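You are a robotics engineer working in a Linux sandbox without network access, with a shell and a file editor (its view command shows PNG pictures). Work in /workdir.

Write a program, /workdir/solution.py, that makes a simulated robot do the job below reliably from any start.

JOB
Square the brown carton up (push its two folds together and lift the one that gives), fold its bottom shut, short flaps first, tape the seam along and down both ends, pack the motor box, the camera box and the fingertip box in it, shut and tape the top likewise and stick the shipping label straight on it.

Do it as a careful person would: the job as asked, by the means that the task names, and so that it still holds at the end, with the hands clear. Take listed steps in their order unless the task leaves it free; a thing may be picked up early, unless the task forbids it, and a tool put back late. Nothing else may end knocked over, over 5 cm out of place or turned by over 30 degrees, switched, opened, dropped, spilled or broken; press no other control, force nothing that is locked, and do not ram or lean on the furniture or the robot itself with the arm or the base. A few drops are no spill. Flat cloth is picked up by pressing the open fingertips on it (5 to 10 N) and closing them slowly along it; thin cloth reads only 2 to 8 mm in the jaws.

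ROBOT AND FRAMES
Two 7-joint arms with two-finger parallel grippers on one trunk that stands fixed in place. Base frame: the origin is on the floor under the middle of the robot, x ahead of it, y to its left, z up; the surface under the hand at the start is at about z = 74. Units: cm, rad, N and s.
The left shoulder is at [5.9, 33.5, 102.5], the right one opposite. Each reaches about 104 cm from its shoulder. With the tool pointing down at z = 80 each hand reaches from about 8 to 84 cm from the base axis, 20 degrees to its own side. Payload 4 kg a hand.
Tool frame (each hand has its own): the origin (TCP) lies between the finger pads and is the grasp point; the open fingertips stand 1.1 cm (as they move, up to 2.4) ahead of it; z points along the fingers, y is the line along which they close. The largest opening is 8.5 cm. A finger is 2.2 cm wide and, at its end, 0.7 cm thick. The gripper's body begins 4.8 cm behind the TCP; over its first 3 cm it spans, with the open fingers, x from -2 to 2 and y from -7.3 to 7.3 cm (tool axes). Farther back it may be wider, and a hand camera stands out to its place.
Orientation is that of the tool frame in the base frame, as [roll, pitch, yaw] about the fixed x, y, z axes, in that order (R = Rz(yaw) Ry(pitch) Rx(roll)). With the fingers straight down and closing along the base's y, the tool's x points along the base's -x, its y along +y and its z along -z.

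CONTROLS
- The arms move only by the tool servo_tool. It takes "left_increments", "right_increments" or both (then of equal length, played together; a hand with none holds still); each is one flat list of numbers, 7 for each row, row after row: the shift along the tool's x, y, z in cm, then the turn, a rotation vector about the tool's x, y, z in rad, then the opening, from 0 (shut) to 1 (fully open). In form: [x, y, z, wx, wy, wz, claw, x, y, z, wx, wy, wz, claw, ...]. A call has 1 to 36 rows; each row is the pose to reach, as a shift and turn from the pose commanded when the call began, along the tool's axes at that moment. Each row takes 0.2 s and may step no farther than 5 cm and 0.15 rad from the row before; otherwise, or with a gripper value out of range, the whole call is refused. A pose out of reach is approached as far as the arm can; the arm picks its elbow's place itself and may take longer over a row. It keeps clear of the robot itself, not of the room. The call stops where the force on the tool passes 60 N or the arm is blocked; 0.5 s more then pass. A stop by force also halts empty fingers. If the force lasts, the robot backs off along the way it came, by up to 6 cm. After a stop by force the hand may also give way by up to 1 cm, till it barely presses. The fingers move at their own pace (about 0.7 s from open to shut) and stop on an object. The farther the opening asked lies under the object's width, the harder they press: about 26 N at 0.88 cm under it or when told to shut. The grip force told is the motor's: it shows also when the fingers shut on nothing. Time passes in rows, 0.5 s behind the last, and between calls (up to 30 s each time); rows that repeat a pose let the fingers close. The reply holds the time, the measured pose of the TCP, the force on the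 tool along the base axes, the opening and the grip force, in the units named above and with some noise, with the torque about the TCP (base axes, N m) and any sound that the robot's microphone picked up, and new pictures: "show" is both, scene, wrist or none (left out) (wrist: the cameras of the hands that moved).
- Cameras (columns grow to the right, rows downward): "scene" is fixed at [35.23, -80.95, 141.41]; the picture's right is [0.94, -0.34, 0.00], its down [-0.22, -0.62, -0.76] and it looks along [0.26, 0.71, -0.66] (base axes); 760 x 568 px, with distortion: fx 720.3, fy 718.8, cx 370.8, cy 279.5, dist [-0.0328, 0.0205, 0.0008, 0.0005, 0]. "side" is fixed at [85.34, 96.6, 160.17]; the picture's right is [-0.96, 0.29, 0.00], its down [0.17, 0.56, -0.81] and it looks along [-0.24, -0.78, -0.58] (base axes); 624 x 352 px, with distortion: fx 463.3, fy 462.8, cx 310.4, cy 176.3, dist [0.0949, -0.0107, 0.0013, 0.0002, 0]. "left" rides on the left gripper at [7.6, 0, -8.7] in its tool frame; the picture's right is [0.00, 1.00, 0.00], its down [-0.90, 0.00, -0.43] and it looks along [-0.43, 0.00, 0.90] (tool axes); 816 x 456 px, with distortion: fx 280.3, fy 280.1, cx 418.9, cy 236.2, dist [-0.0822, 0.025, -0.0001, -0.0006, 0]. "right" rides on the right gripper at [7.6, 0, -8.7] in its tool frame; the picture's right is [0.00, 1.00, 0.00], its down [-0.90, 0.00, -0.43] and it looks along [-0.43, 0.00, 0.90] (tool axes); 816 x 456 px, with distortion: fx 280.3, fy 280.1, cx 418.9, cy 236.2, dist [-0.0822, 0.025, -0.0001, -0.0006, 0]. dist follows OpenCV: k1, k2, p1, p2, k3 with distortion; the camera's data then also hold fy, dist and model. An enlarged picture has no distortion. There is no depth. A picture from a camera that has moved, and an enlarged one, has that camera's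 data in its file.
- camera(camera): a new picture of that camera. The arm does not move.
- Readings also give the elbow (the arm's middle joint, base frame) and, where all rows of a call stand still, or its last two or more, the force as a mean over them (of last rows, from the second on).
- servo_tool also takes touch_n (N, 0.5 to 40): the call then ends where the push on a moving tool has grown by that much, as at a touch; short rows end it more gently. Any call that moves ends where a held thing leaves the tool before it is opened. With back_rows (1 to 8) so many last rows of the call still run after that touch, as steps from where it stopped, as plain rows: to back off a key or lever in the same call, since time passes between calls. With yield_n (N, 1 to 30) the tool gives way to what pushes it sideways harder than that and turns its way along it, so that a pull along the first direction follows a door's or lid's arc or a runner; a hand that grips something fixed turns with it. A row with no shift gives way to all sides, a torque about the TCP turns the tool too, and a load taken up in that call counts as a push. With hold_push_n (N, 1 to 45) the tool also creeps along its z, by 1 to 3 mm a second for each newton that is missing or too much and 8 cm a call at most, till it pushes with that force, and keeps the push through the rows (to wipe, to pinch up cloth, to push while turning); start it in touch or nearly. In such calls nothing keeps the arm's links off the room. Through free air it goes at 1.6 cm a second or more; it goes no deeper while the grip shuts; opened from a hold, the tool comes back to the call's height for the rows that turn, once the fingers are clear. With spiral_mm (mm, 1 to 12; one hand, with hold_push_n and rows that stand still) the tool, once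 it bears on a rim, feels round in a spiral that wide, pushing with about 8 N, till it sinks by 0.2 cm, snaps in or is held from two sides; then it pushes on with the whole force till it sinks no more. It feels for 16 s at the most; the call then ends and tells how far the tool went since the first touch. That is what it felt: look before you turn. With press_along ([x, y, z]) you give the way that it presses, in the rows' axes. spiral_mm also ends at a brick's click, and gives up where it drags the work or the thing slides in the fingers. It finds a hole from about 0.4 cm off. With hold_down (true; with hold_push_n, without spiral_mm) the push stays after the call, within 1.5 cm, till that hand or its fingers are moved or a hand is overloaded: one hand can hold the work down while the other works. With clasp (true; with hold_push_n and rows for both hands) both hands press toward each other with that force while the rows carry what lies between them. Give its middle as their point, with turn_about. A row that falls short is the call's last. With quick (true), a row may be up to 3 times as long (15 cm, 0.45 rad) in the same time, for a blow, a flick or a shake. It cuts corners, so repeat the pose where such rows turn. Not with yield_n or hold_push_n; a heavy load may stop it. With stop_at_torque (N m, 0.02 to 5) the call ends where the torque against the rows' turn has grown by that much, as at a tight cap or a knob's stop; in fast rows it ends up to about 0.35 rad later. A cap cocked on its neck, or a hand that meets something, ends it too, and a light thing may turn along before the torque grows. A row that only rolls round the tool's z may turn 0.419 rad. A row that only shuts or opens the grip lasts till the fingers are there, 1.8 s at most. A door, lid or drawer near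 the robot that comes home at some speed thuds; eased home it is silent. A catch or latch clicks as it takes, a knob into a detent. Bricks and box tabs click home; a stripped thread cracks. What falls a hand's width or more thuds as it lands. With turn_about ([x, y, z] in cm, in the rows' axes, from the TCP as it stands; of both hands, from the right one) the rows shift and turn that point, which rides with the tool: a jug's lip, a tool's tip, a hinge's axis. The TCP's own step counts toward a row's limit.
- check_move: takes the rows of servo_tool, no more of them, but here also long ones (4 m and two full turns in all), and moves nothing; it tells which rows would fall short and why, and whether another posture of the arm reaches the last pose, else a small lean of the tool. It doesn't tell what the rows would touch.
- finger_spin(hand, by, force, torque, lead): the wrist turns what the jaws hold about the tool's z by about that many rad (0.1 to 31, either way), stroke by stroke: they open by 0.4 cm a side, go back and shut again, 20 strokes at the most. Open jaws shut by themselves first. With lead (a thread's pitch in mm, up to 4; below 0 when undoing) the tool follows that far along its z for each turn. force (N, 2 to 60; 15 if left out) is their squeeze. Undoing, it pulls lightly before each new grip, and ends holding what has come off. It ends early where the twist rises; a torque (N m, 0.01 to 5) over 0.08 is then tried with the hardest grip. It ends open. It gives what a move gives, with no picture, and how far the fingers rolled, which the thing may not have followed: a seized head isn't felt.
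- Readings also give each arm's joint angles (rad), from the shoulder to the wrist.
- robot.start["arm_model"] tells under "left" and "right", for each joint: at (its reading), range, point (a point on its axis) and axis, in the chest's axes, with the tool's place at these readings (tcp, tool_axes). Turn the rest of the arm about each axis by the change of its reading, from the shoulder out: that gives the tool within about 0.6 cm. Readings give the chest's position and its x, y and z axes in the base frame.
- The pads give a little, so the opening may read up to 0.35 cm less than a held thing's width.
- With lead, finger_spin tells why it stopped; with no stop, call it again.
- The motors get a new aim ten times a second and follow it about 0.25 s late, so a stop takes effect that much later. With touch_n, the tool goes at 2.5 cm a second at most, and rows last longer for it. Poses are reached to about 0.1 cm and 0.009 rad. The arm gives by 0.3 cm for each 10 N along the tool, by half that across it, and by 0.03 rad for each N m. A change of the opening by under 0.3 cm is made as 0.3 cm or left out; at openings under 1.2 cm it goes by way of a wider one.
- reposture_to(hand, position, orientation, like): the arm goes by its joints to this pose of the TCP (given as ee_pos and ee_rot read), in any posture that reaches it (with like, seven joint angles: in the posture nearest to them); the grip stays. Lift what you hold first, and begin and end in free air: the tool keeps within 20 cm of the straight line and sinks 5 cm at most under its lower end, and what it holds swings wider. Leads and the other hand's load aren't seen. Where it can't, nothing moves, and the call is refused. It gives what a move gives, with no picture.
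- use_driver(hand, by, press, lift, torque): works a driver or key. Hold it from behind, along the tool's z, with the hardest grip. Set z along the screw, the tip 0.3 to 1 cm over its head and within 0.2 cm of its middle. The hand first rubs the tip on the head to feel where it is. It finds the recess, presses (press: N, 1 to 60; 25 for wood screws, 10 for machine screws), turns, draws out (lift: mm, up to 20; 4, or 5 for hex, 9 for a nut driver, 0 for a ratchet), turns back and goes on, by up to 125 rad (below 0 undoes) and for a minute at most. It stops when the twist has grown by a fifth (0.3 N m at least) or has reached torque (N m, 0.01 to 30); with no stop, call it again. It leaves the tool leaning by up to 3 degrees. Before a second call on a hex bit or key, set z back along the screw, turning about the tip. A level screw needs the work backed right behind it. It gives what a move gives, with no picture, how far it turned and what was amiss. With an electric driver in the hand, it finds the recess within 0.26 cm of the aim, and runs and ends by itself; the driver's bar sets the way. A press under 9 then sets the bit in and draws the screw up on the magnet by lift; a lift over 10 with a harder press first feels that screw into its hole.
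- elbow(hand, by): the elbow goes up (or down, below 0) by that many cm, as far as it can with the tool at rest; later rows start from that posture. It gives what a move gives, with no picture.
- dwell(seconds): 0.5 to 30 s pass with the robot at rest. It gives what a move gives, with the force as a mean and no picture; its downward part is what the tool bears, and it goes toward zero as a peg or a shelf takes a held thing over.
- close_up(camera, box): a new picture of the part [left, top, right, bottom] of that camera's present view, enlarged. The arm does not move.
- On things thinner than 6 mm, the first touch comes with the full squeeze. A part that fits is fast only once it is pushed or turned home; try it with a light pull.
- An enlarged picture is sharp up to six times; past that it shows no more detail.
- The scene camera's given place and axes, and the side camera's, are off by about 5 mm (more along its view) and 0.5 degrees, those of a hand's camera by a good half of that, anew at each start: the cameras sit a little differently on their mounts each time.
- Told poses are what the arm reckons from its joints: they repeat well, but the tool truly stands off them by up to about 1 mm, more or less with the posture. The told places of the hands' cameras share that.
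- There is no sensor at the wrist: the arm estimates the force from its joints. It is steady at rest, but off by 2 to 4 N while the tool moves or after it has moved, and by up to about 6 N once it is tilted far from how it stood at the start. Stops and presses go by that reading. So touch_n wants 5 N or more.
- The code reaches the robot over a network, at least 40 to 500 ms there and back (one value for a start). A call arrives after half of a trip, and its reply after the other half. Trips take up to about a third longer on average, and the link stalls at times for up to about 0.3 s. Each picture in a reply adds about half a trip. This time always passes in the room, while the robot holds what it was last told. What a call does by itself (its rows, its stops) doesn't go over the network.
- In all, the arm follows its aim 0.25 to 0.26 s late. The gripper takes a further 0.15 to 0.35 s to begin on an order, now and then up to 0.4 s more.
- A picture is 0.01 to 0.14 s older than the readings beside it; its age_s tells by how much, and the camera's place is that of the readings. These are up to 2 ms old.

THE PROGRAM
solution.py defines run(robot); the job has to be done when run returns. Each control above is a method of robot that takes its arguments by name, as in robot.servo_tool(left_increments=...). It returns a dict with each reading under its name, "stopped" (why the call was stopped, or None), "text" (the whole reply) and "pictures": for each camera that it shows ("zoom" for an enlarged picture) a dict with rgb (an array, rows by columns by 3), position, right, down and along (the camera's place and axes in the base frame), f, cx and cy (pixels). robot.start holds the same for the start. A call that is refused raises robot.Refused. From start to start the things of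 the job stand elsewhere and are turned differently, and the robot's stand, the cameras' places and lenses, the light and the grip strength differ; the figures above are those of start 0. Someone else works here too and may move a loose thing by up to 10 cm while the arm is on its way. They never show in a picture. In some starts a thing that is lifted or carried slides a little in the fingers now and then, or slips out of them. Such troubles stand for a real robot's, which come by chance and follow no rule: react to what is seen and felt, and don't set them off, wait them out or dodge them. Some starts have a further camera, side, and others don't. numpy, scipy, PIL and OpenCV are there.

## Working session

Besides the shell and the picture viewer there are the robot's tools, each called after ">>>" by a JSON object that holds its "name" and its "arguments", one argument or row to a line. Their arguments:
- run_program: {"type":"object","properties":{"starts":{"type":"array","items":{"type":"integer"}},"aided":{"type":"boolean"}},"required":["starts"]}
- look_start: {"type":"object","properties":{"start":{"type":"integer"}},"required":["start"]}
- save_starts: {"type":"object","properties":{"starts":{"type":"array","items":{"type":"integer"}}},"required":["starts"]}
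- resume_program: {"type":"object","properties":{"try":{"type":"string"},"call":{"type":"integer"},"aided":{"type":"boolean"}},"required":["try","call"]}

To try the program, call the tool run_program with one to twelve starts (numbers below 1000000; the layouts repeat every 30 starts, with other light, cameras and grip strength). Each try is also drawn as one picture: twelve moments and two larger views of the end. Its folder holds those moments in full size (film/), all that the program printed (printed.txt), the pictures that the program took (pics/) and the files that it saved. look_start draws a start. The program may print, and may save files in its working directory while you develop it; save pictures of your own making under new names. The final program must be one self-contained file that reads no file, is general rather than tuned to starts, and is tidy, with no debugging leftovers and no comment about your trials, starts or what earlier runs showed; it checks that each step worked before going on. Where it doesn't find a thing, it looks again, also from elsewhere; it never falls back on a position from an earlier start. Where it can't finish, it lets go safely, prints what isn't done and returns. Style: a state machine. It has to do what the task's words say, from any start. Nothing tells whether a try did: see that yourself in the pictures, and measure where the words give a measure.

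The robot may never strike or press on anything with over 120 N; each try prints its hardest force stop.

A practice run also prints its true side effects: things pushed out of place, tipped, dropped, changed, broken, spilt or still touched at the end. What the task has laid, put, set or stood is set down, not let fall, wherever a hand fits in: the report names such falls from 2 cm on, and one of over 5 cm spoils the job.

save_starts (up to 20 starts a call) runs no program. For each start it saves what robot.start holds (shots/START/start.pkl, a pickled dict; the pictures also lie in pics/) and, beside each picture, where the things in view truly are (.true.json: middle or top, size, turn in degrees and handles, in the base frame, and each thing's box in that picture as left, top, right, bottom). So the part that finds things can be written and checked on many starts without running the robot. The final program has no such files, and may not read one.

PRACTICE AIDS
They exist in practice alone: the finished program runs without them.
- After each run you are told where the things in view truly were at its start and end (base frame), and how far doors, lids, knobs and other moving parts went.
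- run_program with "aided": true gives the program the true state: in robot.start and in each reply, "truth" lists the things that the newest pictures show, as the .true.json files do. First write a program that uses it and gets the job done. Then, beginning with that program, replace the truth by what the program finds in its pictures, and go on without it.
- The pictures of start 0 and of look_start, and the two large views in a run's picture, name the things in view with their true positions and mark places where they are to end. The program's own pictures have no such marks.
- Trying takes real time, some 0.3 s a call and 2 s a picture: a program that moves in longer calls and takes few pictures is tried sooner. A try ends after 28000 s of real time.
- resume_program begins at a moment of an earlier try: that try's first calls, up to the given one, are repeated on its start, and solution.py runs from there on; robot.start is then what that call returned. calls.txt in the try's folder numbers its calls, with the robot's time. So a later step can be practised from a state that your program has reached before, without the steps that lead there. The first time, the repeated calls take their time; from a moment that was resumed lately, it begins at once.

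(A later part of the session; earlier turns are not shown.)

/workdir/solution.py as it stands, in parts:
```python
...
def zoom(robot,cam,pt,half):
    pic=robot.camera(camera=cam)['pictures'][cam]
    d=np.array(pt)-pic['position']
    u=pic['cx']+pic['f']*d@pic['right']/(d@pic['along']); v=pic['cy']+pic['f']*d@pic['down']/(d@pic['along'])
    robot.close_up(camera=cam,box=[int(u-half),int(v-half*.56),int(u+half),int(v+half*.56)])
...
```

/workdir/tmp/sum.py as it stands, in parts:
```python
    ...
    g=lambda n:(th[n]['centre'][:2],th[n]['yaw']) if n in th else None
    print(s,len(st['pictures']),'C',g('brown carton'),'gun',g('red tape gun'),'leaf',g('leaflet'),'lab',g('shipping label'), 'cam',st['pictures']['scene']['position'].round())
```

View /workdir/tmp/a.png

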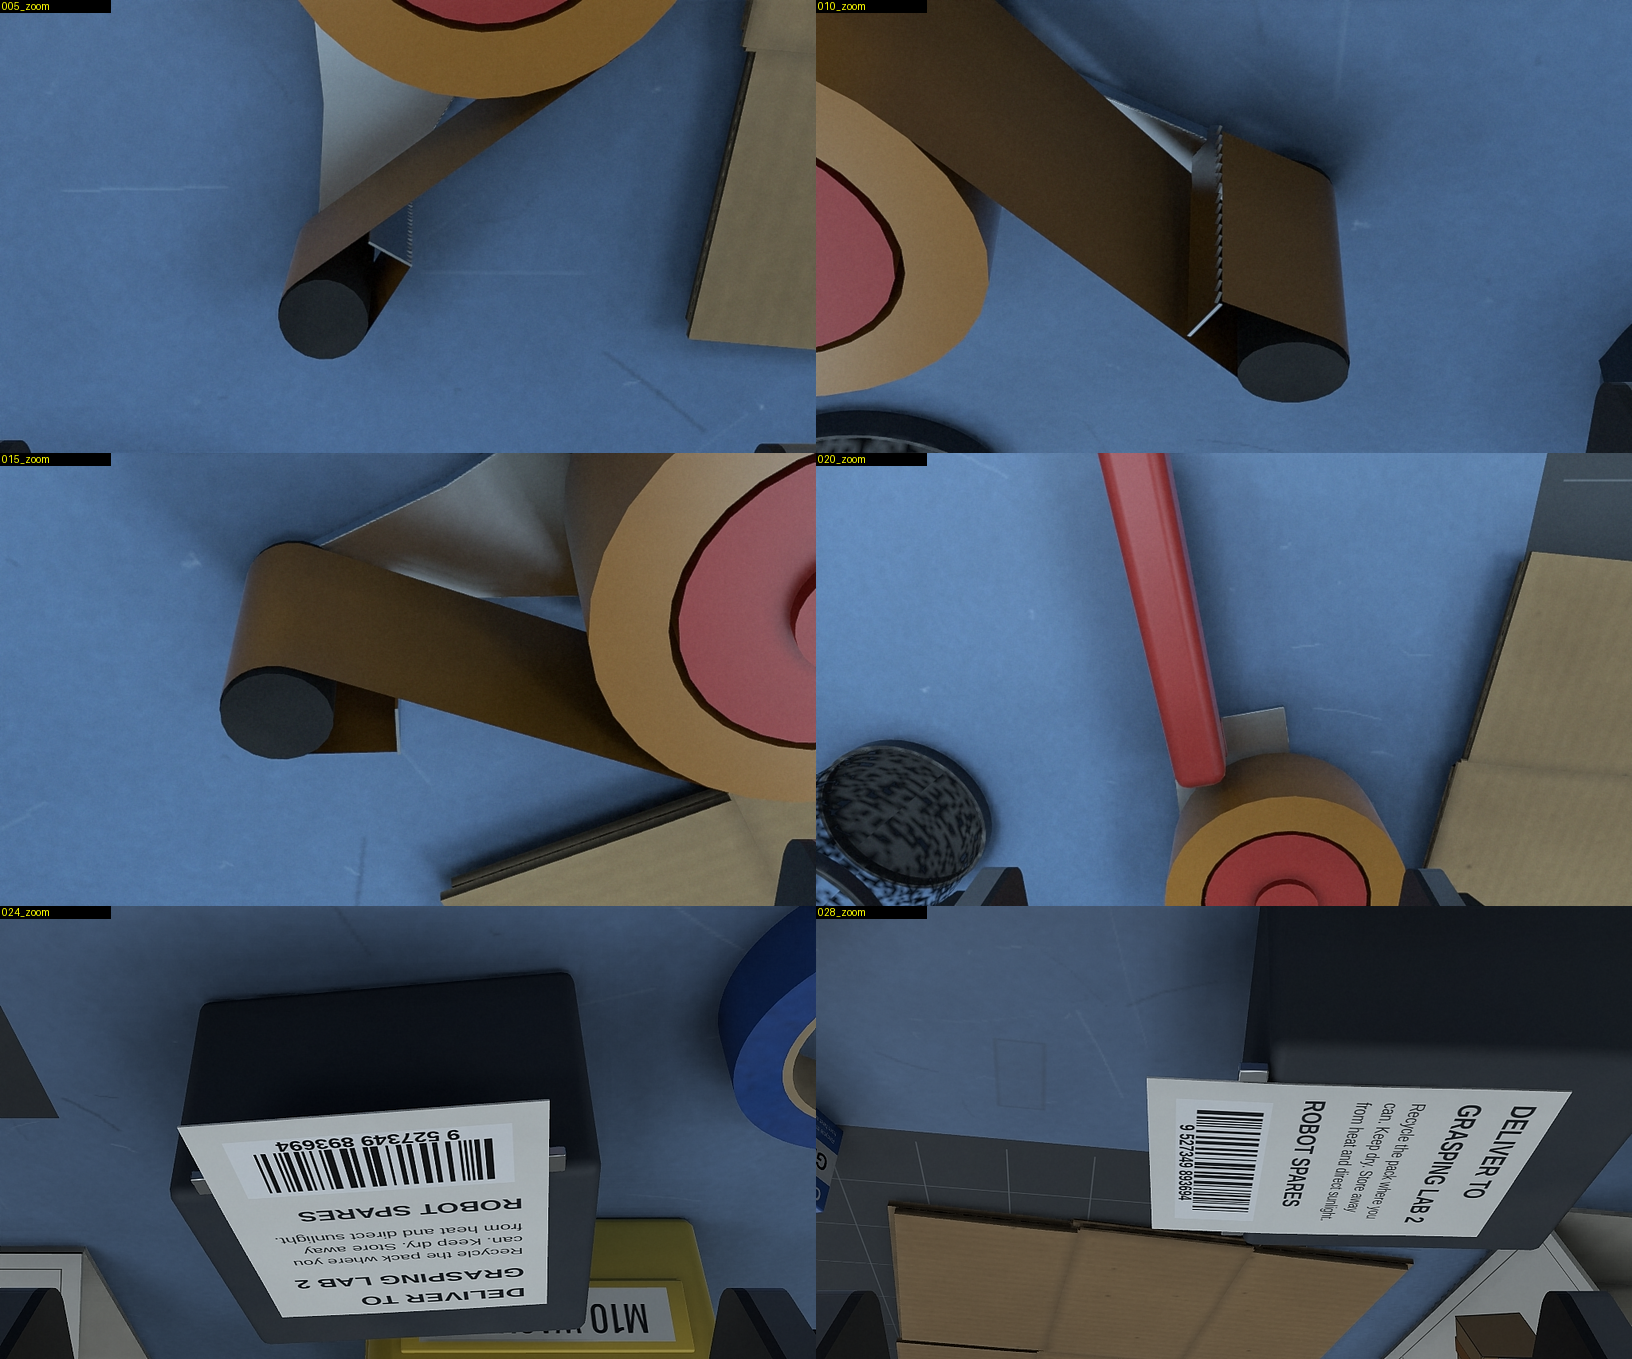

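View /workdir/tmp/b.png

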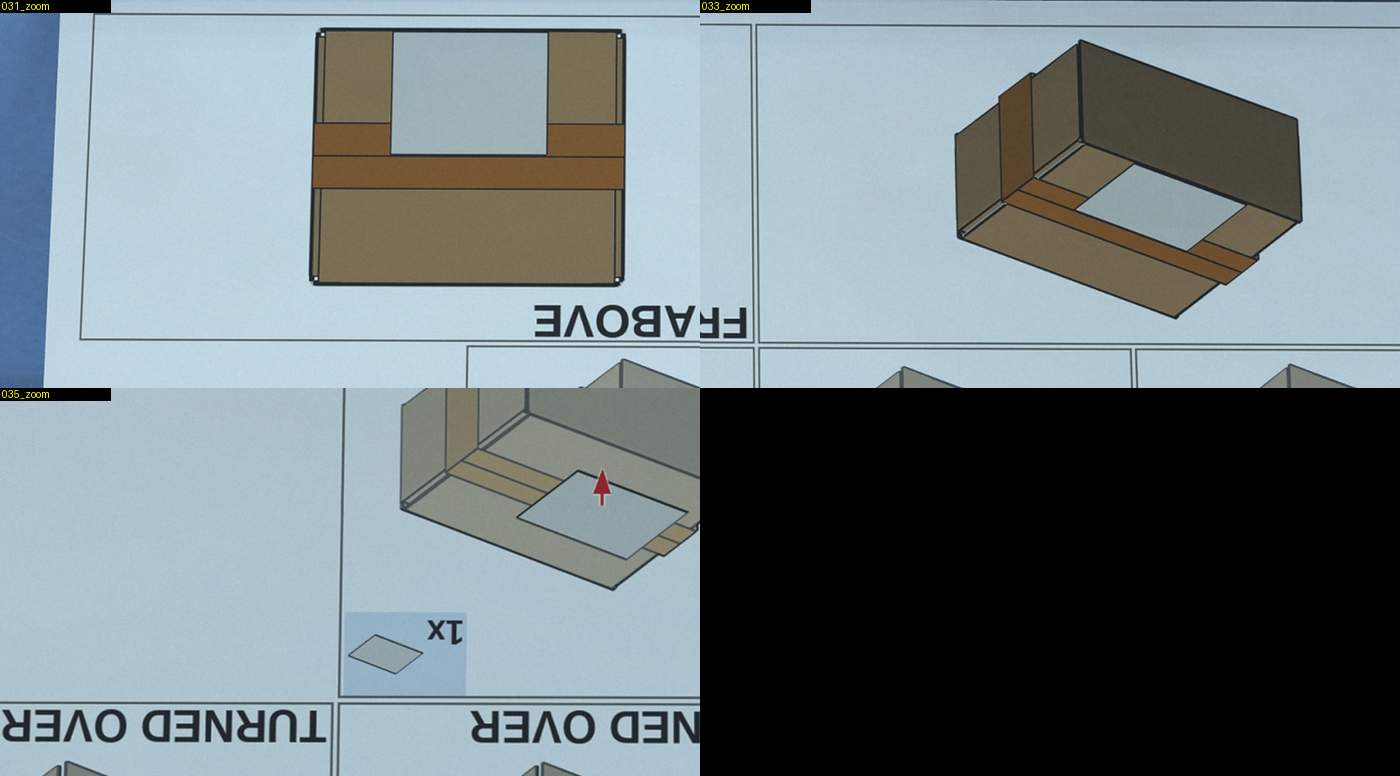

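```bash
cd /workdir; mkdir -p src; cat > src/lib0.py <<'E'
import numpy as np, cv2, time
from scipy.spatial.transform import Rotation as Rot
HANDS=('left','right')
X,Y,Z=np.eye(3)
D=np.radians
def unit(v):
    v=np.asarray(v,float); return v/np.linalg.norm(v)
def rot(axis,a): return Rot.from_rotvec(unit(axis)*a).as_matrix()
def frame(z,y):
    z=unit(z); y=np.asarray(y,float); y=unit(y-z*(y@z)); return np.stack([np.cross(y,z),y,z],1)
DOWN=frame(-Z,Y)
def tip(o): return 1.1+1.3*np.sqrt(max(0,1-o*o))**1.0 if False else np.interp(o,[0,.25,.5,.75,1],[2.4,2.35,2.15,1.75,1.1])
class Bot:
    def __init__(s,robot):
        s.r=robot; s.last=robot.start; s.cmd={}; s.op={}; s.truth={}
        for h in HANDS:
            s.cmd[h]=s.pose(h); s.op[h]=float(np.clip(s.last[h+'_gripper_width']/8.5,0,1))
            if s.last[h+'_grip_force']>8: s.op[h]=0.
        s.note(robot.start)
    def note(s,r):
        if 'left_ee_pos' in r: s.last=r
        for t in r.get('truth',[]) or []: s.truth[t['name']]=t
        return r
    def pose(s,h): return np.array(s.last[h+'_ee_pos'],float),Rot.from_euler('xyz',s.last[h+'_ee_rot']).as_matrix()
    def force(s,h): return np.array(s.last[h+'_force'],float)
    def rows(s,h,wps,v,w):
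        p,R=s.cmd[h]; o=s.op[h]; segs=[]
        for wp in wps:
            p2=p if wp[0] is None else np.asarray(wp[0],float); R2=R if len(wp)<2 or wp[1] is None else wp[1]; o2=o if len(wp)<3 or wp[2] is None else wp[2]
            rv=Rot.from_matrix(R2@R.T).as_rotvec()
            n=max(1,int(np.ceil(max(np.linalg.norm(p2-p)/v,np.linalg.norm(rv)/w)-1e-6)))
            segs.append((p,R,p2,rv,o2,n)); p,R,o=p2,R2,o2
        return segs
    def move(s,left=None,right=None,v=4.,w=.14,hold=0,**kw):
        W={h:x for h,x in (('left',left),('right',right)) if x is not None}
        W={h:([x] if isinstance(x,tuple) else x) for h,x in W.items()}
        m=max(len(x) for x in W.values())
        W={h:x+[(None,)]*(m-len(x)) for h,x in W.items()}
        S={h:s.rows(h,x,v,w) for h,x in W.items()}
        P={h:[] for h in W}
        for k in range(m):
            n=max(S[h][k][5] for h in W)
            for h in W:
                p,R,p2,rv,o,_=S[h][k]
                P[h]+=[(p+(p2-p)*(i/n),Rot.from_rotvec(rv*i/n).as_matrix()@R,o) for i in range(1,n+1)]
        for h in W: P[h]+=[P[h][-1]]*hold
        N=len(next(iter(P.values())))
        for a in range(0,N,36):
            args={}
            for h in W:
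                p0,R0=s.cmd[h]; fl=[]
                for p,R,o in P[h][a:a+36]:
                    fl+=list(R0.T@(p-p0))+list(Rot.from_matrix(R0.T@R).as_rotvec())+[o]
                args[h+'_increments']=[float(x) for x in fl]
            r=s.note(s.r.servo_tool(**args,**kw))
            for h in W:
                p,R,o=P[h][a:a+36][-1]; s.op[h]=o
                pm,Rm=s.pose(h)
                off=np.linalg.norm(pm-p); offr=np.linalg.norm(Rot.from_matrix(Rm@R.T).as_rotvec())
                if r['stopped'] or off>1.5 or offr>.12 or 'hold_push_n' in kw or 'yield_n' in kw:
                    s.cmd[h]=(pm,Rm)
                    if not r['stopped'] and not kw: print('!! short',h,round(off,2),round(offr,3),r['text'][:300])
                else: s.cmd[h]=(p,R)
            if r['stopped']: print('STOP:',r['stopped']); break
        return r
    def repo(s,h,p,R,like=None):
        kw={} if like is None else dict(like=[float(x) for x in like])
        r=s.note(s.r.reposture_to(hand=h,position=[float(x) for x in p],orientation=[float(x) for x in Rot.from_matrix(R).as_euler('xyz')],**kw))
        s.cmd[h]=s.pose(h) if r['stopped'] else (np.array(p,float),R)
        return r
    def grip(s,h,o,n=1): return s.move(**{h:(None,None,o)},hold=n)
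    def cam(s,c): return s.note(s.r.camera(camera=c))['pictures'][c]
    def zoom(s,c,pt,cm,pic=None):
        pic=pic or s.pics0(c)
        d=np.array(pt,float)-pic['position']; dz=d@pic['along']
        u=pic['cx']+pic['f']*d@pic['right']/dz; v=pic['cy']+pic['f']*d@pic['down']/dz
        H,W=pic['rgb'].shape[:2]; hw=min(cm*pic['f']/dz,W/2); hh=hw*H/W
        u=np.clip(u,hw,W-hw); v=np.clip(v,hh,H-hh)
        return s.note(s.r.close_up(camera=c,box=[int(u-hw),int(v-hh),int(u+hw),int(v+hh)]))
    def pics0(s,c):
        if c in HANDS: return s.cam(c)
        if not hasattr(s,'p0'): s.p0={}
        if c not in s.p0: s.p0[c]=s.r.start.get('pictures',{}).get(c) or s.cam(c)
        return s.p0[c]
    def st(s,tag=''):
        L=s.last; T=s.truth
        f=lambda v:' '.join('%.1f'%x for x in v)
        ang=' '.join('%s:%.0f'%(''.join(w[0] if w!='back' else 'B' for w in n.split()[2:]),t['now']) for n,t in sorted(T.items()) if 'now' in t and 'carton' in n)
        c=T.get('brown carton')
        print(f"{tag} t={L['clock']:.0f} L[{f(L['left_ee_pos'])}] F[{f(L['left_force'])}] w{L['left_gripper_width']:.1f} R[{f(L['right_ee_pos'])}] F[{f(L['right_force'])}] w{L['right_gripper_width']:.1f} | {ang} |",(c['centre'],c['yaw'],c['tilt']) if c else None)
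E
cat > mk.sh <<'E'
#!/bin/bash
cat /workdir/src/lib0.py "$@" > /workdir/solution.py
E
chmod +x mk.sh
cat > src/e1.py <<'E'
def run(robot):
    b=Bot(robot); c=np.array(b.truth['brown carton']['centre']); cx=c[0]; yl=c[1]+11; yh=c[1]-11
    C=[cx,c[1]-3,82]
    def see(t): b.zoom('side',C,32); b.cam('scene'); b.st(t)
    tl=D(30); o=0.65
    zl=np.array([0,-np.sin(tl),-np.cos(tl)]); zr=np.array([0,np.sin(tl),-np.cos(tl)])
    RL=frame(zl,X); RR=frame(zr,-X)
    print(RL[:,0],RR[:,0])
    L=lambda y,z:(np.array([cx,y,z])-zl*tip(o),RL,o)
    Rr=lambda y,z:(np.array([cx,y,z])-zr*tip(o),RR,o)
    yr=yh-18.2
    b.move(left=L(yl+3,90),right=Rr(yr-2.5,90)); b.st()
    b.move(left=L(yl+3,77),right=Rr(yr-2.5,77)); 
    b.move(left=L(yl+3,73),v=.3,touch_n=6); b.st('touchL')
    b.move(right=Rr(yr-2.5,73),v=.3,touch_n=6); see('touchR')
E
./mk.sh src/e1.py
```

```text
(no output)
```

>>> {"name": "run_program", "arguments": {
  "starts": [17],
  "aided": true
}}

```text
start 17: the program crashed; ended at 16 s after 6 calls; force stops 0; side effects: pk label is still touched; picture: runs/005_start17/film.png
truly, at the start (base frame, cm): brown carton middle [47.5, -15.9, 74.2], turned -90.0 degrees; motor box middle [34.8, 15.4, 76.0], turned -173.0 degrees; brown carton inside top [43.0, -15.9, 83.4], turned -90.0 degrees; camera box middle [37.1, 24.5, 75.7], turned 124.0 degrees; fingertip box middle [47.4, 11.3, 75.5], turned -44.0 degrees; shipping label middle [59.0, 8.0, 81.5], turned -90.0 degrees; label feeder middle [61.6, 8.0, 77.7], turned -90.0 degrees; masking tape middle [58.5, 27.0, 75.2], turned -90.0 degrees; brown carton back wall middle [47.5, -34.1, 75.2], turned to 178.0 degrees (shut 90.0, open 0.0); brown carton right wall middle [47.5,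 -36.0, 74.5], turned to 2.0 degrees (shut 90.0, open 0.0); brown carton back bottom flap middle [37.8, -34.1, 75.2], turned to 0.0 degrees (shut 90.0, open 0.0); brown carton back top flap middle [57.2, -34.1, 75.2], turned to 0.0 degrees (shut 90.0, open 0.0); brown carton left wall middle [47.5, -14.0, 74.9], turned to 2.0 degrees (shut 90.0, open 0.0); brown carton right bottom flap middle [38.2, -36.0, 74.5], turned to -0.0 degrees (shut 90.0, open 0.0); brown carton right top flap middle [56.8, -36.0, 74.5], turned to -0.0 degrees (shut 90.0, open 0.0); brown carton left bottom flap middle [38.2, -14.0, 74.9], turned to 0.0 degrees (shut 90.0, open 0.0)
truly, at the end (base frame, cm): brown carton middle [47.5, -15.9, 74.2], turned -90.0 degrees; motor box middle [34.8, 15.4, 76.0], turned -173.0 degrees; brown carton inside top [43.0, -15.9, 83.4], turned -90.0 degrees; camera box middle [37.1, 24.5, 75.7], turned 124.0 degrees; fingertip box middle [47.4, 11.3, 75.5], turned -44.0 degrees; shipping label middle [59.0, 8.0, 81.5], turned -90.0 degrees; brown carton left wall middle [47.5, -14.0, 74.9], turned to 2.0 degrees (shut 90.0, open 0.0); label feeder middle [61.6, 8.0, 77.7], turned -90.0 degrees; brown carton left top flap middle [56.8, -14.0, 74.9], turned to 0.0 degrees (shut 90.0, open 0.0); brown carton left bottom flap middle [38.2, -14.0, 74.9], turned to 0.0 degrees (shut 90.0, open 0.0); brown carton front top flap middle [57.2, -15.9, 74.2], turned to 0.0 degrees (shut 90.0, open 0.0); brown carton front bottom flap middle [37.8, -15.9, 74.2], turned to 0.0 degrees (shut 90.0, open 0.0); brown carton back wall middle [47.5, -34.1, 75.2], turned to 178.0 degrees (shut 90.0, open 0.0); brown carton right wall middle [47.5, -36.0, 74.5], turned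 to 2.0 degrees (shut 90.0, open 0.0); brown carton back bottom flap middle [37.8, -34.1, 75.2], turned to 0.0 degrees (shut 90.0, open 0.0); brown carton right bottom flap middle [38.2, -36.0, 74.5], turned to -0.0 degrees (shut 90.0, open 0.0)
truly, parts that move: brown carton back wall turns from 90 (shut) to 0 (open) degrees: 178 at the start, 178 to 178 on the way, 178 at the end; brown carton right wall turns from 90 (shut) to 0 (open) degrees: 2 at the start, 2 to 2 on the way, 2 at the end; brown carton back bottom flap turns from 90 (shut) to 0 (open) degrees: 0 at the start, 0 to 0 on the way, 0 at the end; brown carton back top flap turns from 90 (shut) to 0 (open) degrees: 0 at the start, 0 to 0 on the way, 0 at the end; brown carton left wall turns from 90 (shut) to 0 (open) degrees: 2 at the start, 2 to 2 on the way, 2 at the end; brown carton right bottom flap turns from 90 (shut) to 0 (open) degrees: -0 at the start, -0 to -0 on the way, -0 at the end; brown carton right top flap turns from 90 (shut) to 0 (open) degrees: -0 at the start, -0 to -0 on the way, -0 at the end; brown carton left bottom flap turns from 90 (shut) to 0 (open) degrees: 0 at the start, 0 to 0 on the way, 0 at the end
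0.7, 0.3, 0.3]
left_wrist_torque: [0.04, 0.14, 0.31]
left_gripper_width: 5.52
left_grip_force: 0.0
left_joint angles: [-0.304, 0.799, -1.272, 1.696, 0.733, 0.906, 3.061]
left_elbow: [34.1, 42.8, 132.2]
righ
!! short right 10.58 0.667 clock: 2.6
left_ee_pos: [49.04, 4.39, 94.49]
left_ee_rot: [-3.042, 0.356, 2.122]
left_force: [0.7, 0.3, 0.3]
left_wrist_torque: [0.04, 0.14, 0.31]
left_gripper_width: 5.52
left_grip_force: 0.0
left_joint angles: [-0.304, 0.799, -1.272, 1.696, 0.733, 0.906, 3.061]
left_elbow: [34.1, 42.8, 132.2]
righ
 t=3 L[49.0 4.4 94.5] F[0.7 0.3 0.3] w5.5 R[47.4 -39.8 97.6] F[0.7 -0.6 2.2] w5.5 | Bbf:0 Btf:0 Bw:178 lbf:0 ltf:0 lw:2 rbf:-0 rtf:-0 rw:2 | ([47.5, -15.9, 74.2], -90.0, 0)
!! short left 13.97 0.458 clock: 3.8
left_ee_pos: [48.79, 3.5, 91.84]
left_ee_rot: [-3.048, 0.389, 2.042]
left_force: [-0.6, -0.5, 1.0]
left_wrist_torque: [0.04, -0.11, 0.42]
left_gripper_width: 5.52
left_grip_force: 0.1
left_joint angles: [-0.307, 0.888, -1.306, 1.74, 0.848, 0.862, 3.058]
left_elbow: [36.41, 43.7, 129.51]
r
!! short right 20.84 0.668 clock: 3.8
left_ee_pos: [48.79, 3.5, 91.84]
left_ee_rot: [-3.048, 0.389, 2.042]
left_force: [-0.6, -0.5, 1.0]
left_wrist_torque: [0.04, -0.11, 0.42]
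left_gripper_width: 5.52
left_grip_force: 0.1
left_joint angles: [-0.307, 0.888, -1.306, 1.74, 0.848, 0.862, 3.058]
left_elbow: [36.41, 43.7, 129.51]
r
STOP: stopped in row 11 (left hand): the force on the tool changed by as much as was asked; the commanded pose now lies on the row's line, as far along as the tool got
touchL t=15 L[47.8 0.2 79.1] F[-0.5 -3.6 2.3] w5.5 R[47.3 -39.8 97.6] F[-0.3 -0.6 2.3] w5.5 | Bbf:0 Btf:0 Bw:178 fbf:0 ftf:0 lbf:0 ltf:0 lw:2 rbf:-0 rtf:-0 rw:2 | ([47.5, -15.9, 74.2], -90.0, 0)
Traceback (most recent call last):
  File "solution.py", line 105, in run
    b.move(right=Rr(yr-2.5,73),v=.3,touch_n=6); see('touchR')
    ~~~~~~^^^^^^^^^^^^^^^^^^^^^^^^^^^^^^^^^^^^
  File "solution.py", line 55, in move
    r=s.note(s.r.servo_tool(**args,**kw))
             ~~~~~~~~~~~~~~^^^^^^^^^^^^^
Refused: row 1 steps farther than a row can; nothing moved
```

```bash
cd /workdir; cat > src/kin.py <<'E'
class Kin:
    """Forward and inverse kinematics of one arm in the base frame."""
    def __init__(s,m,chest):
        s.at=np.array(m['at']); s.lo,s.hi=np.array(m['range']).T
        s.pt=np.array(m['point'])+chest; s.ax=np.array([unit(a) for a in m['axis']])
        s.tcp=np.array(m['tcp'])+chest
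        s.R=Rot.from_matrix(np.array(m['tool_axes']).T).as_matrix()
        s.K=[np.cross(np.eye(3),a) for a in s.ax]
    def fk(s,q):
        R=np.eye(3); t=np.zeros(3); pts=np.empty((7,3)); axs=np.empty((7,3))
        for i in range(7):
            pts[i]=R@s.pt[i]+t; axs[i]=R@s.ax[i]
            a=q[i]-s.at[i]; K=s.K[i]
            R=R@(np.eye(3)+np.sin(a)*K+(1-np.cos(a))*K@K); t=pts[i]-R@s.pt[i]
        return R@s.tcp+t,R@s.R,pts,axs
    def ik(s,p,R,q,it=60,pull=0.):
        q=np.array(q,float)
        for k in range(it):
            pc,Rc,pts,axs=s.fk(q)
            e=np.r_[(p-pc)/30,Rot.from_matrix(R@Rc.T).as_rotvec()]
            n=np.linalg.norm(e)
            if n<1e-3 and (not pull or k>6): return q,True
            J=np.vstack([np.cross(axs,pc-pts).T/30,axs.T])
            Ji=J.T@np.linalg.inv(J@J.T+1e-3*np.eye(6))
            dq=Ji@(e*min(1,.4/max(n,1e-9)))
            if pull:
                u=(2*q-s.lo-s.hi)/(s.hi-s.lo)
                dq-=(np.eye(7)-Ji@J)@(pull*u**5)
            q=np.clip(q+dq,s.lo,s.hi)
        return q,n<3e-3
    def margin(s,q): return float(np.minimum(q-s.lo,s.hi-q).min())
E
cat > tmp/kt.py <<'E'
exec(open('/workdir/src/lib0.py').read()); exec(open('/workdir/src/kin.py').read())
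import pickle
st=pickle.load(open('/workdir/shots/0/start.pkl','rb'))
K={h:Kin(st['arm_model'][h],np.array(st['chest position'])) for h in HANDS}
Q0={h:np.array(st[h+'_joint angles']) for h in HANDS}
np.set_printoptions(precision=2,suppress=True,linewidth=150)
def sols(h,p,R,n=40,seed=0):
    rg=np.random.default_rng(seed); out=[]
    for i in range(n):
        q0=rg.uniform(K[h].lo,K[h].hi)*.8; q0[1]=abs(q0[1])*.6; q0[0]*=.4
        q,ok=K[h].ik(np.array(p,float),R,q0,80,.1)
        if ok: out.append(q)
    return out
if __name__=='__main__':
    p,R,pts,_=K['right'].fk([1.033, 0.511, 1.232, 1.806, -0.766, 0.745, -2.646]); print(p,Rot.from_matrix(R).as_euler('xyz'),pts)
    p,R,pts,_=K['left'].fk([-0.054, 0.675, 0.311, 1.491, -0.822, 1.234, -1.052]); print(p)
    for h in HANDS:
        print(h)
        for q in sorted(sols(h,[47,-15,85],DOWN,25),key=lambda q:q[2]): print(q,K[h].fk(q)[2][3])
E
python3 tmp/kt.py
```

```text
[ 60.   -25.02 100.07] [3.14 0.5  3.14] [[  5.99 -33.    89.65]
 [  6.45 -33.27 102.49]
 [ 12.27 -24.77 120.84]
 [ 17.64 -15.38 138.89]
 [ 35.94 -21.61 131.07]
 [ 45.2  -25.04 127.25]
 [ 53.22 -25.03 112.55]]
[59.76 28.66 92.49]
left
[ 0.46  1.38 -1.61  0.98  1.43  1.7   1.69] [ 43.47  15.88 111.13]
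[ 0.49  1.17 -1.12  0.99  0.99  1.45  1.8 ] [ 40.41  15.57 119.32]
[ 0.49  1.17 -1.1   0.99  0.97  1.44  1.8 ] [ 40.29  15.54 119.53]
[ 0.52  1.13 -0.99  0.99 -2.27 -1.39 -1.31] [ 39.23  15.05 121.06]
[ 0.57  1.06 -0.79  0.99  0.7   1.32  1.91] [ 37.24  13.98 123.31]
[ 0.62  1.02 -0.64  0.99 -2.58 -1.28 -1.16] [ 35.51  12.92 124.78]
[ 0.69  0.98 -0.42  1.    0.36  1.23  2.08] [ 33.07  11.25 126.25]
[ 0.72  0.97 -0.34  1.    0.3   1.22  2.11] [ 32.25  10.66 126.62]
[ 0.78  0.95 -0.19  1.01  0.16  1.2   2.19] [ 30.5    9.33 127.19]
[ 0.79  0.94 -0.16  1.01 -3.   -1.2  -0.94] [ 30.22   9.11 127.25]
[ 0.8   0.94 -0.15  1.01 -3.01 -1.2  -0.94] [ 30.06   8.98 127.28]
[ 0.8   0.94 -0.15  1.01 -3.01 -1.2  -0.93] [ 30.03   8.95 127.29]
[ 0.89  0.93  0.06  1.01 -0.05  1.2   2.31] [ 27.84   7.12 127.47]
[ 0.98  0.94  0.28  1.02  2.9  -1.21 -0.73] [ 25.41   4.96 127.15]
[ 1.32  1.24  1.4   1.04  1.94 -1.6  -0.3 ] [ 17.02  -5.45 115.61]
[ 1.33  1.36  1.68  1.04  1.7  -1.76 -0.27] [ 17.12  -6.81 110.5 ]
[ 1.32  1.45  1.86  1.04  1.53 -1.88 -0.27] [ 17.88  -7.14 106.99]
right
[-0.27  1.45 -1.83  1.76  1.4   1.8   1.61] [ 45.82 -45.43 108.07]
[-0.31  1.12 -1.45  1.76  1.15  1.38  1.76] [ 41.5  -45.49 121.33]
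[-0.26  0.92 -1.19  1.76 -2.2  -1.15 -1.24] [ 37.82 -42.39 128.38]
[-0.24  0.89 -1.13  1.76  0.9   1.11  1.94] [ 37.11 -41.62 129.48]
[-0.22  0.85 -1.06  1.76  0.85  1.06  1.99] [ 36.23 -40.57 130.76]
[ 0.03  0.65 -0.58  1.77  0.45  0.86  2.32] [ 31.07 -32.94 136.28]
[ 0.04  0.64 -0.57  1.77 -2.7  -0.85 -0.81] [ 30.91 -32.66 136.39]
[ 0.32  0.57 -0.14  1.78 -3.04 -0.79 -0.51] [ 27.67 -26.45 137.95]
[ 0.32  0.57 -0.14  1.78 -3.04 -0.79 -0.51] [ 27.65 -26.41 137.96]
[ 0.32  0.57 -0.13  1.78 -3.04 -0.79 -0.5 ] [ 27.63 -26.37 137.96]
[ 0.32  0.57 -0.13  1.78 -3.04 -0.79 -0.5 ] [ 27.6  -26.31 137.97]
[ 0.35  0.57 -0.09  1.79  0.07  0.79  2.67] [ 27.38 -25.83 138.01]
[ 0.64  0.57  0.33  1.8   2.9  -0.81 -0.19] [ 24.82 -19.76 137.72]
[ 0.9   0.65  0.74  1.81 -0.55  0.9  -3.05] [ 22.63 -13.34 135.77]
[ 0.91  0.65  0.76  1.81 -0.56  0.91 -3.04] [ 22.55 -13.03 135.62]
[ 1.16  0.93  1.32  1.82 -0.97  1.22 -2.68] [ 20.57  -2.15 127.13]
[ 1.19  1.06  1.49  1.82 -1.09  1.38 -2.58] [ 20.73   1.04 122.39]
[ 1.19  1.07  1.5   1.82  2.05 -1.39  0.56] [ 20.76   1.15 122.18]
[ 1.2   1.13  1.57  1.82 -1.14  1.47 -2.54] [ 21.04   2.31 119.79]
[ 1.19  1.28  1.73  1.82  1.9  -1.65  0.66] [ 22.12   4.12 114.07]
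[ 1.19  1.29  1.75  1.82  1.89 -1.67  0.67] [ 22.25   4.23 113.51]
[ 1.15  1.45  1.92  1.82 -1.36  1.88 -2.42] [ 24.18   4.7  106.98]
[ 1.15  1.47  1.95  1.82 -1.37  1.91 -2.42] [ 24.49   4.64 106.09]
[ 2.93 -0.74  2.23  1.81  0.72  0.95  2.12] [ 33.83 -37.32 133.78]
```

View /workdir/runs/005_start17/film.png

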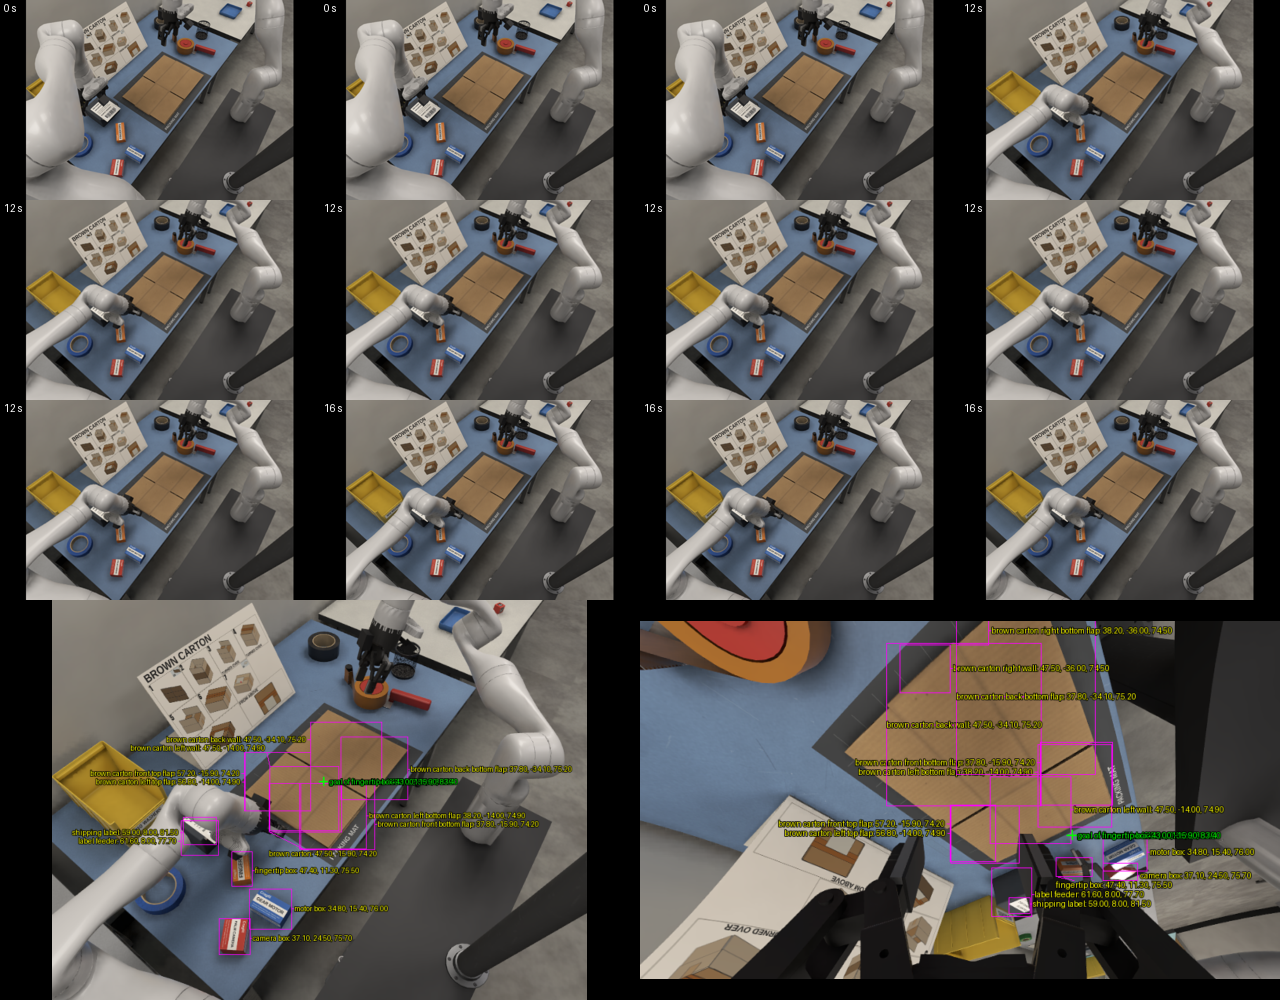

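```bash
cd /workdir; cat >> src/kin.py <<'E'
def densify(poses,v=6.,w=.3):
    out=[poses[0]]
    for (p,R),(p2,R2) in zip(poses,poses[1:]):
        rv=Rot.from_matrix(R2@R.T).as_rotvec()
        n=max(1,int(np.ceil(max(np.linalg.norm(p2-p)/v,np.linalg.norm(rv)/w))))
        out+=[(p+(p2-p)*i/n,Rot.from_rotvec(rv*i/n).as_matrix()@R) for i in range(1,n+1)]
    return out
def track(k,poses,q):
    qs=[]
    for p,R in poses:
        q,ok=k.ik(p,R,q,25,.1)
        if not ok: return None
        qs.append(q)
    return qs
def path_score(k,qs,side):
    m=min(k.margin(q) for q in qs)
    el=np.array([k.fk(q)[2][3] for q in qs])
    return min(m,.5)*4+min(el[:,2].min()-115,8)/20+min((el[:,1]*side).min()-15,10)/25-.3*max(0,.35-min(abs(q[5]) for q in qs))
def best_posture(k,side,poses,qnow,n=24):
    poses=densify([(np.array(p[0],float),p[1]) for p in poses]); rg=np.random.default_rng(1); res=[]
    for i in range(n):
        q0=np.array(qnow,float) if i==0 else np.array([rg.uniform(-.9,.9),.8,rg.uniform(-1.3,1.3),1.4,rg.uniform(-2.6,2.6),rg.choice([-1,1]),rg.uniform(-2.6,2.6)])
        q,ok=k.ik(*poses[0],q0,80,.1)
        if not ok or q[1]<0 or any(np.abs(q-r[1]).max()<.25 for r in res): continue
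        qs=track(k,poses,q)
        res.append((-99 if qs is None else path_score(k,qs,side)-.03*np.abs(q-qnow).sum(),q,qs))
    return max(res,key=lambda r:r[0]) if res else (-99,None,None)
import os
MODEL=None
def kins(b):
    if not hasattr(b,'K'):
        m=b.r.start.get('arm_model') or MODEL
        b.K={h:Kin(m[h],np.array(b.last['chest position'])) for h in HANDS}
    return b.K
def goto(b,h,*poses):
    k=kins(b)[h]; qn=np.array(b.last[h+'_joint angles'])
    sc,q,qs=best_posture(k,1 if h=='left' else -1,poses,qn)
    print('goto',h,round(sc,2),None if q is None else np.round(q,2),None if qs is None else np.round(qs[-1],2))
    return b.repo(h,poses[0][0],poses[0][1],like=q)
E
python3 - <<'E'
import pickle
st=pickle.load(open('/workdir/shots/0/start.pkl','rb'))
open('/workdir/src/model.py','w').write('MODEL='+repr(st['arm_model'])+'\n')
E
cat > mk.sh <<'E'
#!/bin/bash
cat /workdir/src/lib0.py /workdir/src/kin.py /workdir/src/model.py "$@" > /workdir/solution.py
E
cat > src/e1.py <<'E'
def run(robot):
    b=Bot(robot); c=np.array(b.truth['brown carton']['centre'])
    C=[c[0]-3,c[1]-5,82]
    def see(t): b.zoom('side',C,32); b.cam('scene'); b.st(t)
    # drag
    pl=np.array([c[0],c[1]+4,75.4+2.4]); pr=np.array([c[0],c[1]-22,75.4+2.4])
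    b.move(left=[(pl+Z*12,DOWN,0),(pl+Z*1,)],right=[(pr+Z*12,DOWN,0),(pr+Z*1,)]); b.st()
    b.move(left=(pl-Z*1.5,),v=.2,touch_n=8); b.st()
    b.move(right=(pr-Z*1.5,),v=.2,touch_n=8); b.st()
    d=np.array([-4.5,-2,0])
    b.move(left=(b.cmd['left'][0]+d,),right=(b.cmd['right'][0]+d,),v=1); b.st('dragged')
    b.move(left=(b.cmd['left'][0]+Z*20,),right=(b.cmd['right'][0]+Z*20,)); see('up')
    c=np.array(b.truth['brown carton']['centre']); cx=c[0]; yl=c[1]+11; yh=c[1]-11
    tl=D(45); o=0.
    zl=np.array([0,-np.sin(tl),-np.cos(tl)]); zr=np.array([0,np.sin(tl),-np.cos(tl)])
    RL=frame(zl,-X); RR=frame(zr,X)
    L=lambda y,z:(np.array([cx,y,z])-zl*tip(o),RL,o)
    Rr=lambda y,z:(np.array([cx,y,z])-zr*tip(o),RR,o)
    yr=yh-18.2
    goto(b,'left',L(yl+2,95),L(yl+2,75)); goto(b,'right',Rr(yr-2,95),Rr(yr-2,75),Rr(yh+4,92))
    b.move(left=L(yl+2,77),right=Rr(yr-2,77)); 
    b.move(left=L(yl+2,73),v=.2,touch_n=6); b.st('touchL')
    b.move(right=Rr(yr-2,73),v=.2,touch_n=6); see('touchR')
E
./mk.sh src/e1.py
```

```text
(no output)
```

>>> {"name": "run_program", "arguments": {
  "starts": [17],
  "aided": true
}}

```text
start 17: the program ran to its end; ended at 33 s after 14 calls; force stops 0; side effects: none; picture: runs/006_start17/film.png
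truly, at the start (base frame, cm): brown carton middle [47.5, -15.9, 74.2], turned -90.0 degrees; motor box middle [34.8, 15.4, 76.0], turned -173.0 degrees; brown carton inside top [43.0, -15.9, 83.4], turned -90.0 degrees; camera box middle [37.1, 24.5, 75.7], turned 124.0 degrees; fingertip box middle [47.4, 11.3, 75.5], turned -44.0 degrees; shipping label middle [59.0, 8.0, 81.5], turned -90.0 degrees; label feeder middle [61.6, 8.0, 77.7], turned -90.0 degrees; masking tape middle [58.5, 27.0, 75.2], turned -90.0 degrees; brown carton back wall middle [47.5, -34.1, 75.2], turned to 178.0 degrees (shut 90.0, open 0.0); brown carton right wall middle [47.5, -36.0, 74.5], turned to 2.0 degrees (shut 90.0, open 0.0); brown carton back bottom flap middle [37.8, -34.1, 75.2], turned to 0.0 degrees (shut 90.0, open 0.0); brown carton back top flap middle [57.2, -34.1, 75.2], turned to 0.0 degrees (shut 90.0, open 0.0); brown carton left wall middle [47.5, -14.0, 74.9], turned to 2.0 degrees (shut 90.0, open 0.0); brown carton right bottom flap middle [38.2, -36.0, 74.5], turned to -0.0 degrees (shut 90.0, open 0.0); brown carton right top flap middle [56.8, -36.0, 74.5], turned to -0.0 degrees (shut 90.0, open 0.0); brown carton left bottom flap middle [38.2, -14.0, 74.9], turned to 0.0 degrees (shut 90.0, open 0.0)
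truly, at the end (base frame, cm): brown carton middle [44.6, -17.2, 74.2], turned -91.0 degrees; motor box middle [34.8, 15.4, 76.0], turned -173.0 degrees; brown carton inside top [40.2, -17.2, 83.4], turned -91.0 degrees; camera box middle [37.1, 24.5, 75.7], turned 124.0 degrees; fingertip box middle [47.4, 11.3, 75.5], turned -44.0 degrees; shipping label middle [59.0, 8.0, 81.5], turned -90.0 degrees; red tape gun middle [50.9, -59.6, 76.9], turned 10.0 degrees; brown carton right wall middle [44.4, -37.3, 74.5], turned to 2.0 degrees (shut 90.0, open 0.0); brown carton left wall middle [44.6, -15.3, 74.9], turned to 2.0 degrees (shut 90.0, open 0.0); brown carton back wall middle [44.4, -35.4, 75.2], turned to 178.0 degrees (shut 90.0, open 0.0); brown carton right top flap middle [53.7, -37.4, 74.5], turned to 0.0 degrees (shut 90.0, open 0.0); brown carton left bottom flap middle [35.3, -15.2, 74.9], turned to 0.0 degrees (shut 90.0, open 0.0); brown carton right bottom flap middle [35.1, -37.2, 74.5], turned to 0.0 degrees (shut 90.0, open 0.0); brown carton left top flap middle [53.9, -15.4, 74.9], turned to 0.0 degrees (shut 90.0, open 0.0); brown carton back top flap middle [54.1, -35.5, 75.2], turned to 0.0 degrees (shut 90.0, open 0.0); brown carton front bottom flap middle [34.9, -17.1, 74.2], turned to 0.0 degrees (shut 90.0, open 0.0)
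truly, parts that move: brown carton back wall turns from 90 (shut) to 0 (open) degrees: 178 at the start, 178 to 178 on the way, 178 at the end; brown carton right wall turns from 90 (shut) to 0 (open) degrees: 2 at the start, 2 to 2 on the way, 2 at the end; brown carton back bottom flap turns from 90 (shut) to 0 (open) degrees: 0 at the start, 0 to 0 on the way, 0 at the end; brown carton back top flap turns from 90 (shut) to 0 (open) degrees: 0 at the start, 0 to 0 on the way, 0 at the end; brown carton left wall turns from 90 (shut) to 0 (open) degrees: 2 at the start, 2 to 2 on the way, 2 at the end; brown carton right bottom flap turns from 90 (shut) to 0 (open) degrees: -0 at the start, -0 to -0 on the way, 0 at the end; brown carton right top flap turns from 90 (shut) to 0 (open) degrees: -0 at the start, -0 to -0 on the way, 0 at the end; brown carton left bottom flap turns from 90 (shut) to 0 (open) degrees: 0 at the start, 0 to 0 on the way, 0 at the end
 t=4 L[47.5 -11.9 78.8] F[-0.7 -0.6 -0.2] w0.0 R[47.5 -37.9 78.8] F[-0.2 0.5 0.2] w0.0 | Bbf:0 Btf:0 Bw:178 ftf:0 lbf:0 ltf:0 lw:2 rbf:-0 rtf:-0 rw:2 | ([47.5, -15.9, 74.2], -90.0, 0)
STOP: stopped in row 11 (left hand): the force on the tool changed by as much as was asked; the commanded pose now lies on the row's line, as far along as the tool got
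 t=7 L[47.5 -11.9 77.4] F[0.6 0.4 2.3] w0.0 R[47.5 -37.9 78.8] F[-0.1 0.4 0.2] w0.0 | Bbf:0 Btf:0 Bw:178 fbf:0 ftf:0 lbf:0 ltf:0 lw:2 rbf:-0 rtf:-0 rw:2 | ([47.5, -15.9, 74.2], -90.0, 0)
STOP: stopped in row 10 (right hand): the force on the tool changed by as much as was asked; the commanded pose now lies on the row's line, as far along as the tool got
 t=9 L[47.6 -12.0 77.7] F[0.1 -0.2 0.6] w0.0 R[47.5 -38.0 77.6] F[-0.9 0.6 2.7] w0.0 | Bbf:0 Btf:0 Bw:178 fbf:0 ftf:0 lbf:0 ltf:0 lw:2 rbf:0 rtf:0 rw:2 | ([47.5, -15.9, 74.4], -90.0, 1)
dragged t=12 L[43.1 -13.9 77.7] F[-0.2 -0.3 1.0] w0.0 R[43.0 -39.9 77.5] F[0.7 -0.3 2.0] w0.0 | Bbf:0 Btf:0 Bw:178 fbf:0 ftf:0 lbf:0 ltf:0 lw:2 rbf:0 rtf:0 rw:2 | ([44.6, -17.2, 74.4], -91.0, 1)
up t=14 L[43.0 -13.9 97.7] F[-1.4 0.3 -1.1] w0.0 R[42.9 -39.9 97.5] F[0.2 -0.5 0.1] w0.0 | Bbf:0 Btf:0 Bw:178 fbf:0 ftf:0 lbf:0 ltf:0 lw:2 rbf:0 rtf:0 rw:2 | ([44.6, -17.2, 74.2], -91.0, 0)
goto left 2.51 [-0.01  0.5  -0.48  1.88 -0.86  0.67  1.84] [-0.19  1.12 -0.81  1.97 -0.85  0.08  2.24]
goto right 2.47 [-1.15  0.82 -0.68  1.36 -0.18  1.53  2.15] [-1.04  0.81 -1.09  1.89 -0.11  0.89  1.73]
STOP: stopped in row 14 (left hand): the force on the tool changed by as much as was asked; the commanded pose now lies on the row's line, as far along as the tool got
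touchL t=29 L[44.6 -2.5 76.5] F[0.1 0.0 1.0] w0.0 R[44.5 -50.1 78.7] F[0.6 2.5 1.3] w0.0 | Bbf:0 Btf:0 Bw:178 fbf:0 ftf:0 lbf:0 ltf:0 lw:2 rbf:0 rtf:0 rw:2 | ([44.6, -17.2, 74.2], -91.0, 0)
STOP: stopped in row 14 (right hand): the force on the tool changed by as much as was asked; the commanded pose now lies on the row's line, as far along as the tool got
touchR t=32 L[44.6 -2.5 76.5] F[0.1 -0.6 0.2] w0.0 R[44.6 -50.1 76.5] F[0.5 1.7 3.3] w0.0 | Bbf:0 Btf:0 Bw:178 fbf:0 ftf:0 lbf:0 ltf:0 lw:2 rbf:0 rtf:0 rw:2 | ([44.6, -17.2, 74.2], -91.0, 0)
```

```bash
cd /workdir; python3 - <<'E'
s=open('src/lib0.py').read()
s=s.replace("s.r=robot; s.last=robot.start; s.cmd={}","s.r=robot; s.last=robot.start if 'left_ee_pos' in robot.start else robot.dwell(seconds=.5); s.cmd={}")
s=s.replace("print('STOP:',r['stopped'])","print('STOP:',r['stopped'][:90])")
open('src/lib0.py','w').write(s)
E
cat > src/e2.py <<'E'
def run(robot):
    b=Bot(robot); b.cam('side'); b.cam('scene'); c=np.array(b.truth['brown carton']['centre']); cx=c[0]; yl=c[1]+11; yh=c[1]-11
    C=[c[0]-3,c[1]-5,82]
    def see(t): b.cam('scene'); b.st(t)
    for h in HANDS: b.cmd[h]=(b.cmd[h][0]+Z*.15,b.cmd[h][1])
    b.move(left=(b.cmd['left'][0]-Y*2.0,),v=.4); b.st('L in')
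    b.move(right=(b.cmd['right'][0]+Y*4,),v=.3,touch_n=10); see('R in')
    p0=b.cmd['right'][0].copy()
    hinge=np.array([cx,yh,74.3]); 
    for th in [4,8,15,30,45,60,75,90]:
        r=18.2-min(th/30,1)*2.5
        p=p0+np.array([0,18.2-r*np.cos(D(th)),r*np.sin(D(th))-.3])
        b.move(right=(p,),v=1); see(th)
E
./mk.sh src/e2.py
```

```text
(no output)
```

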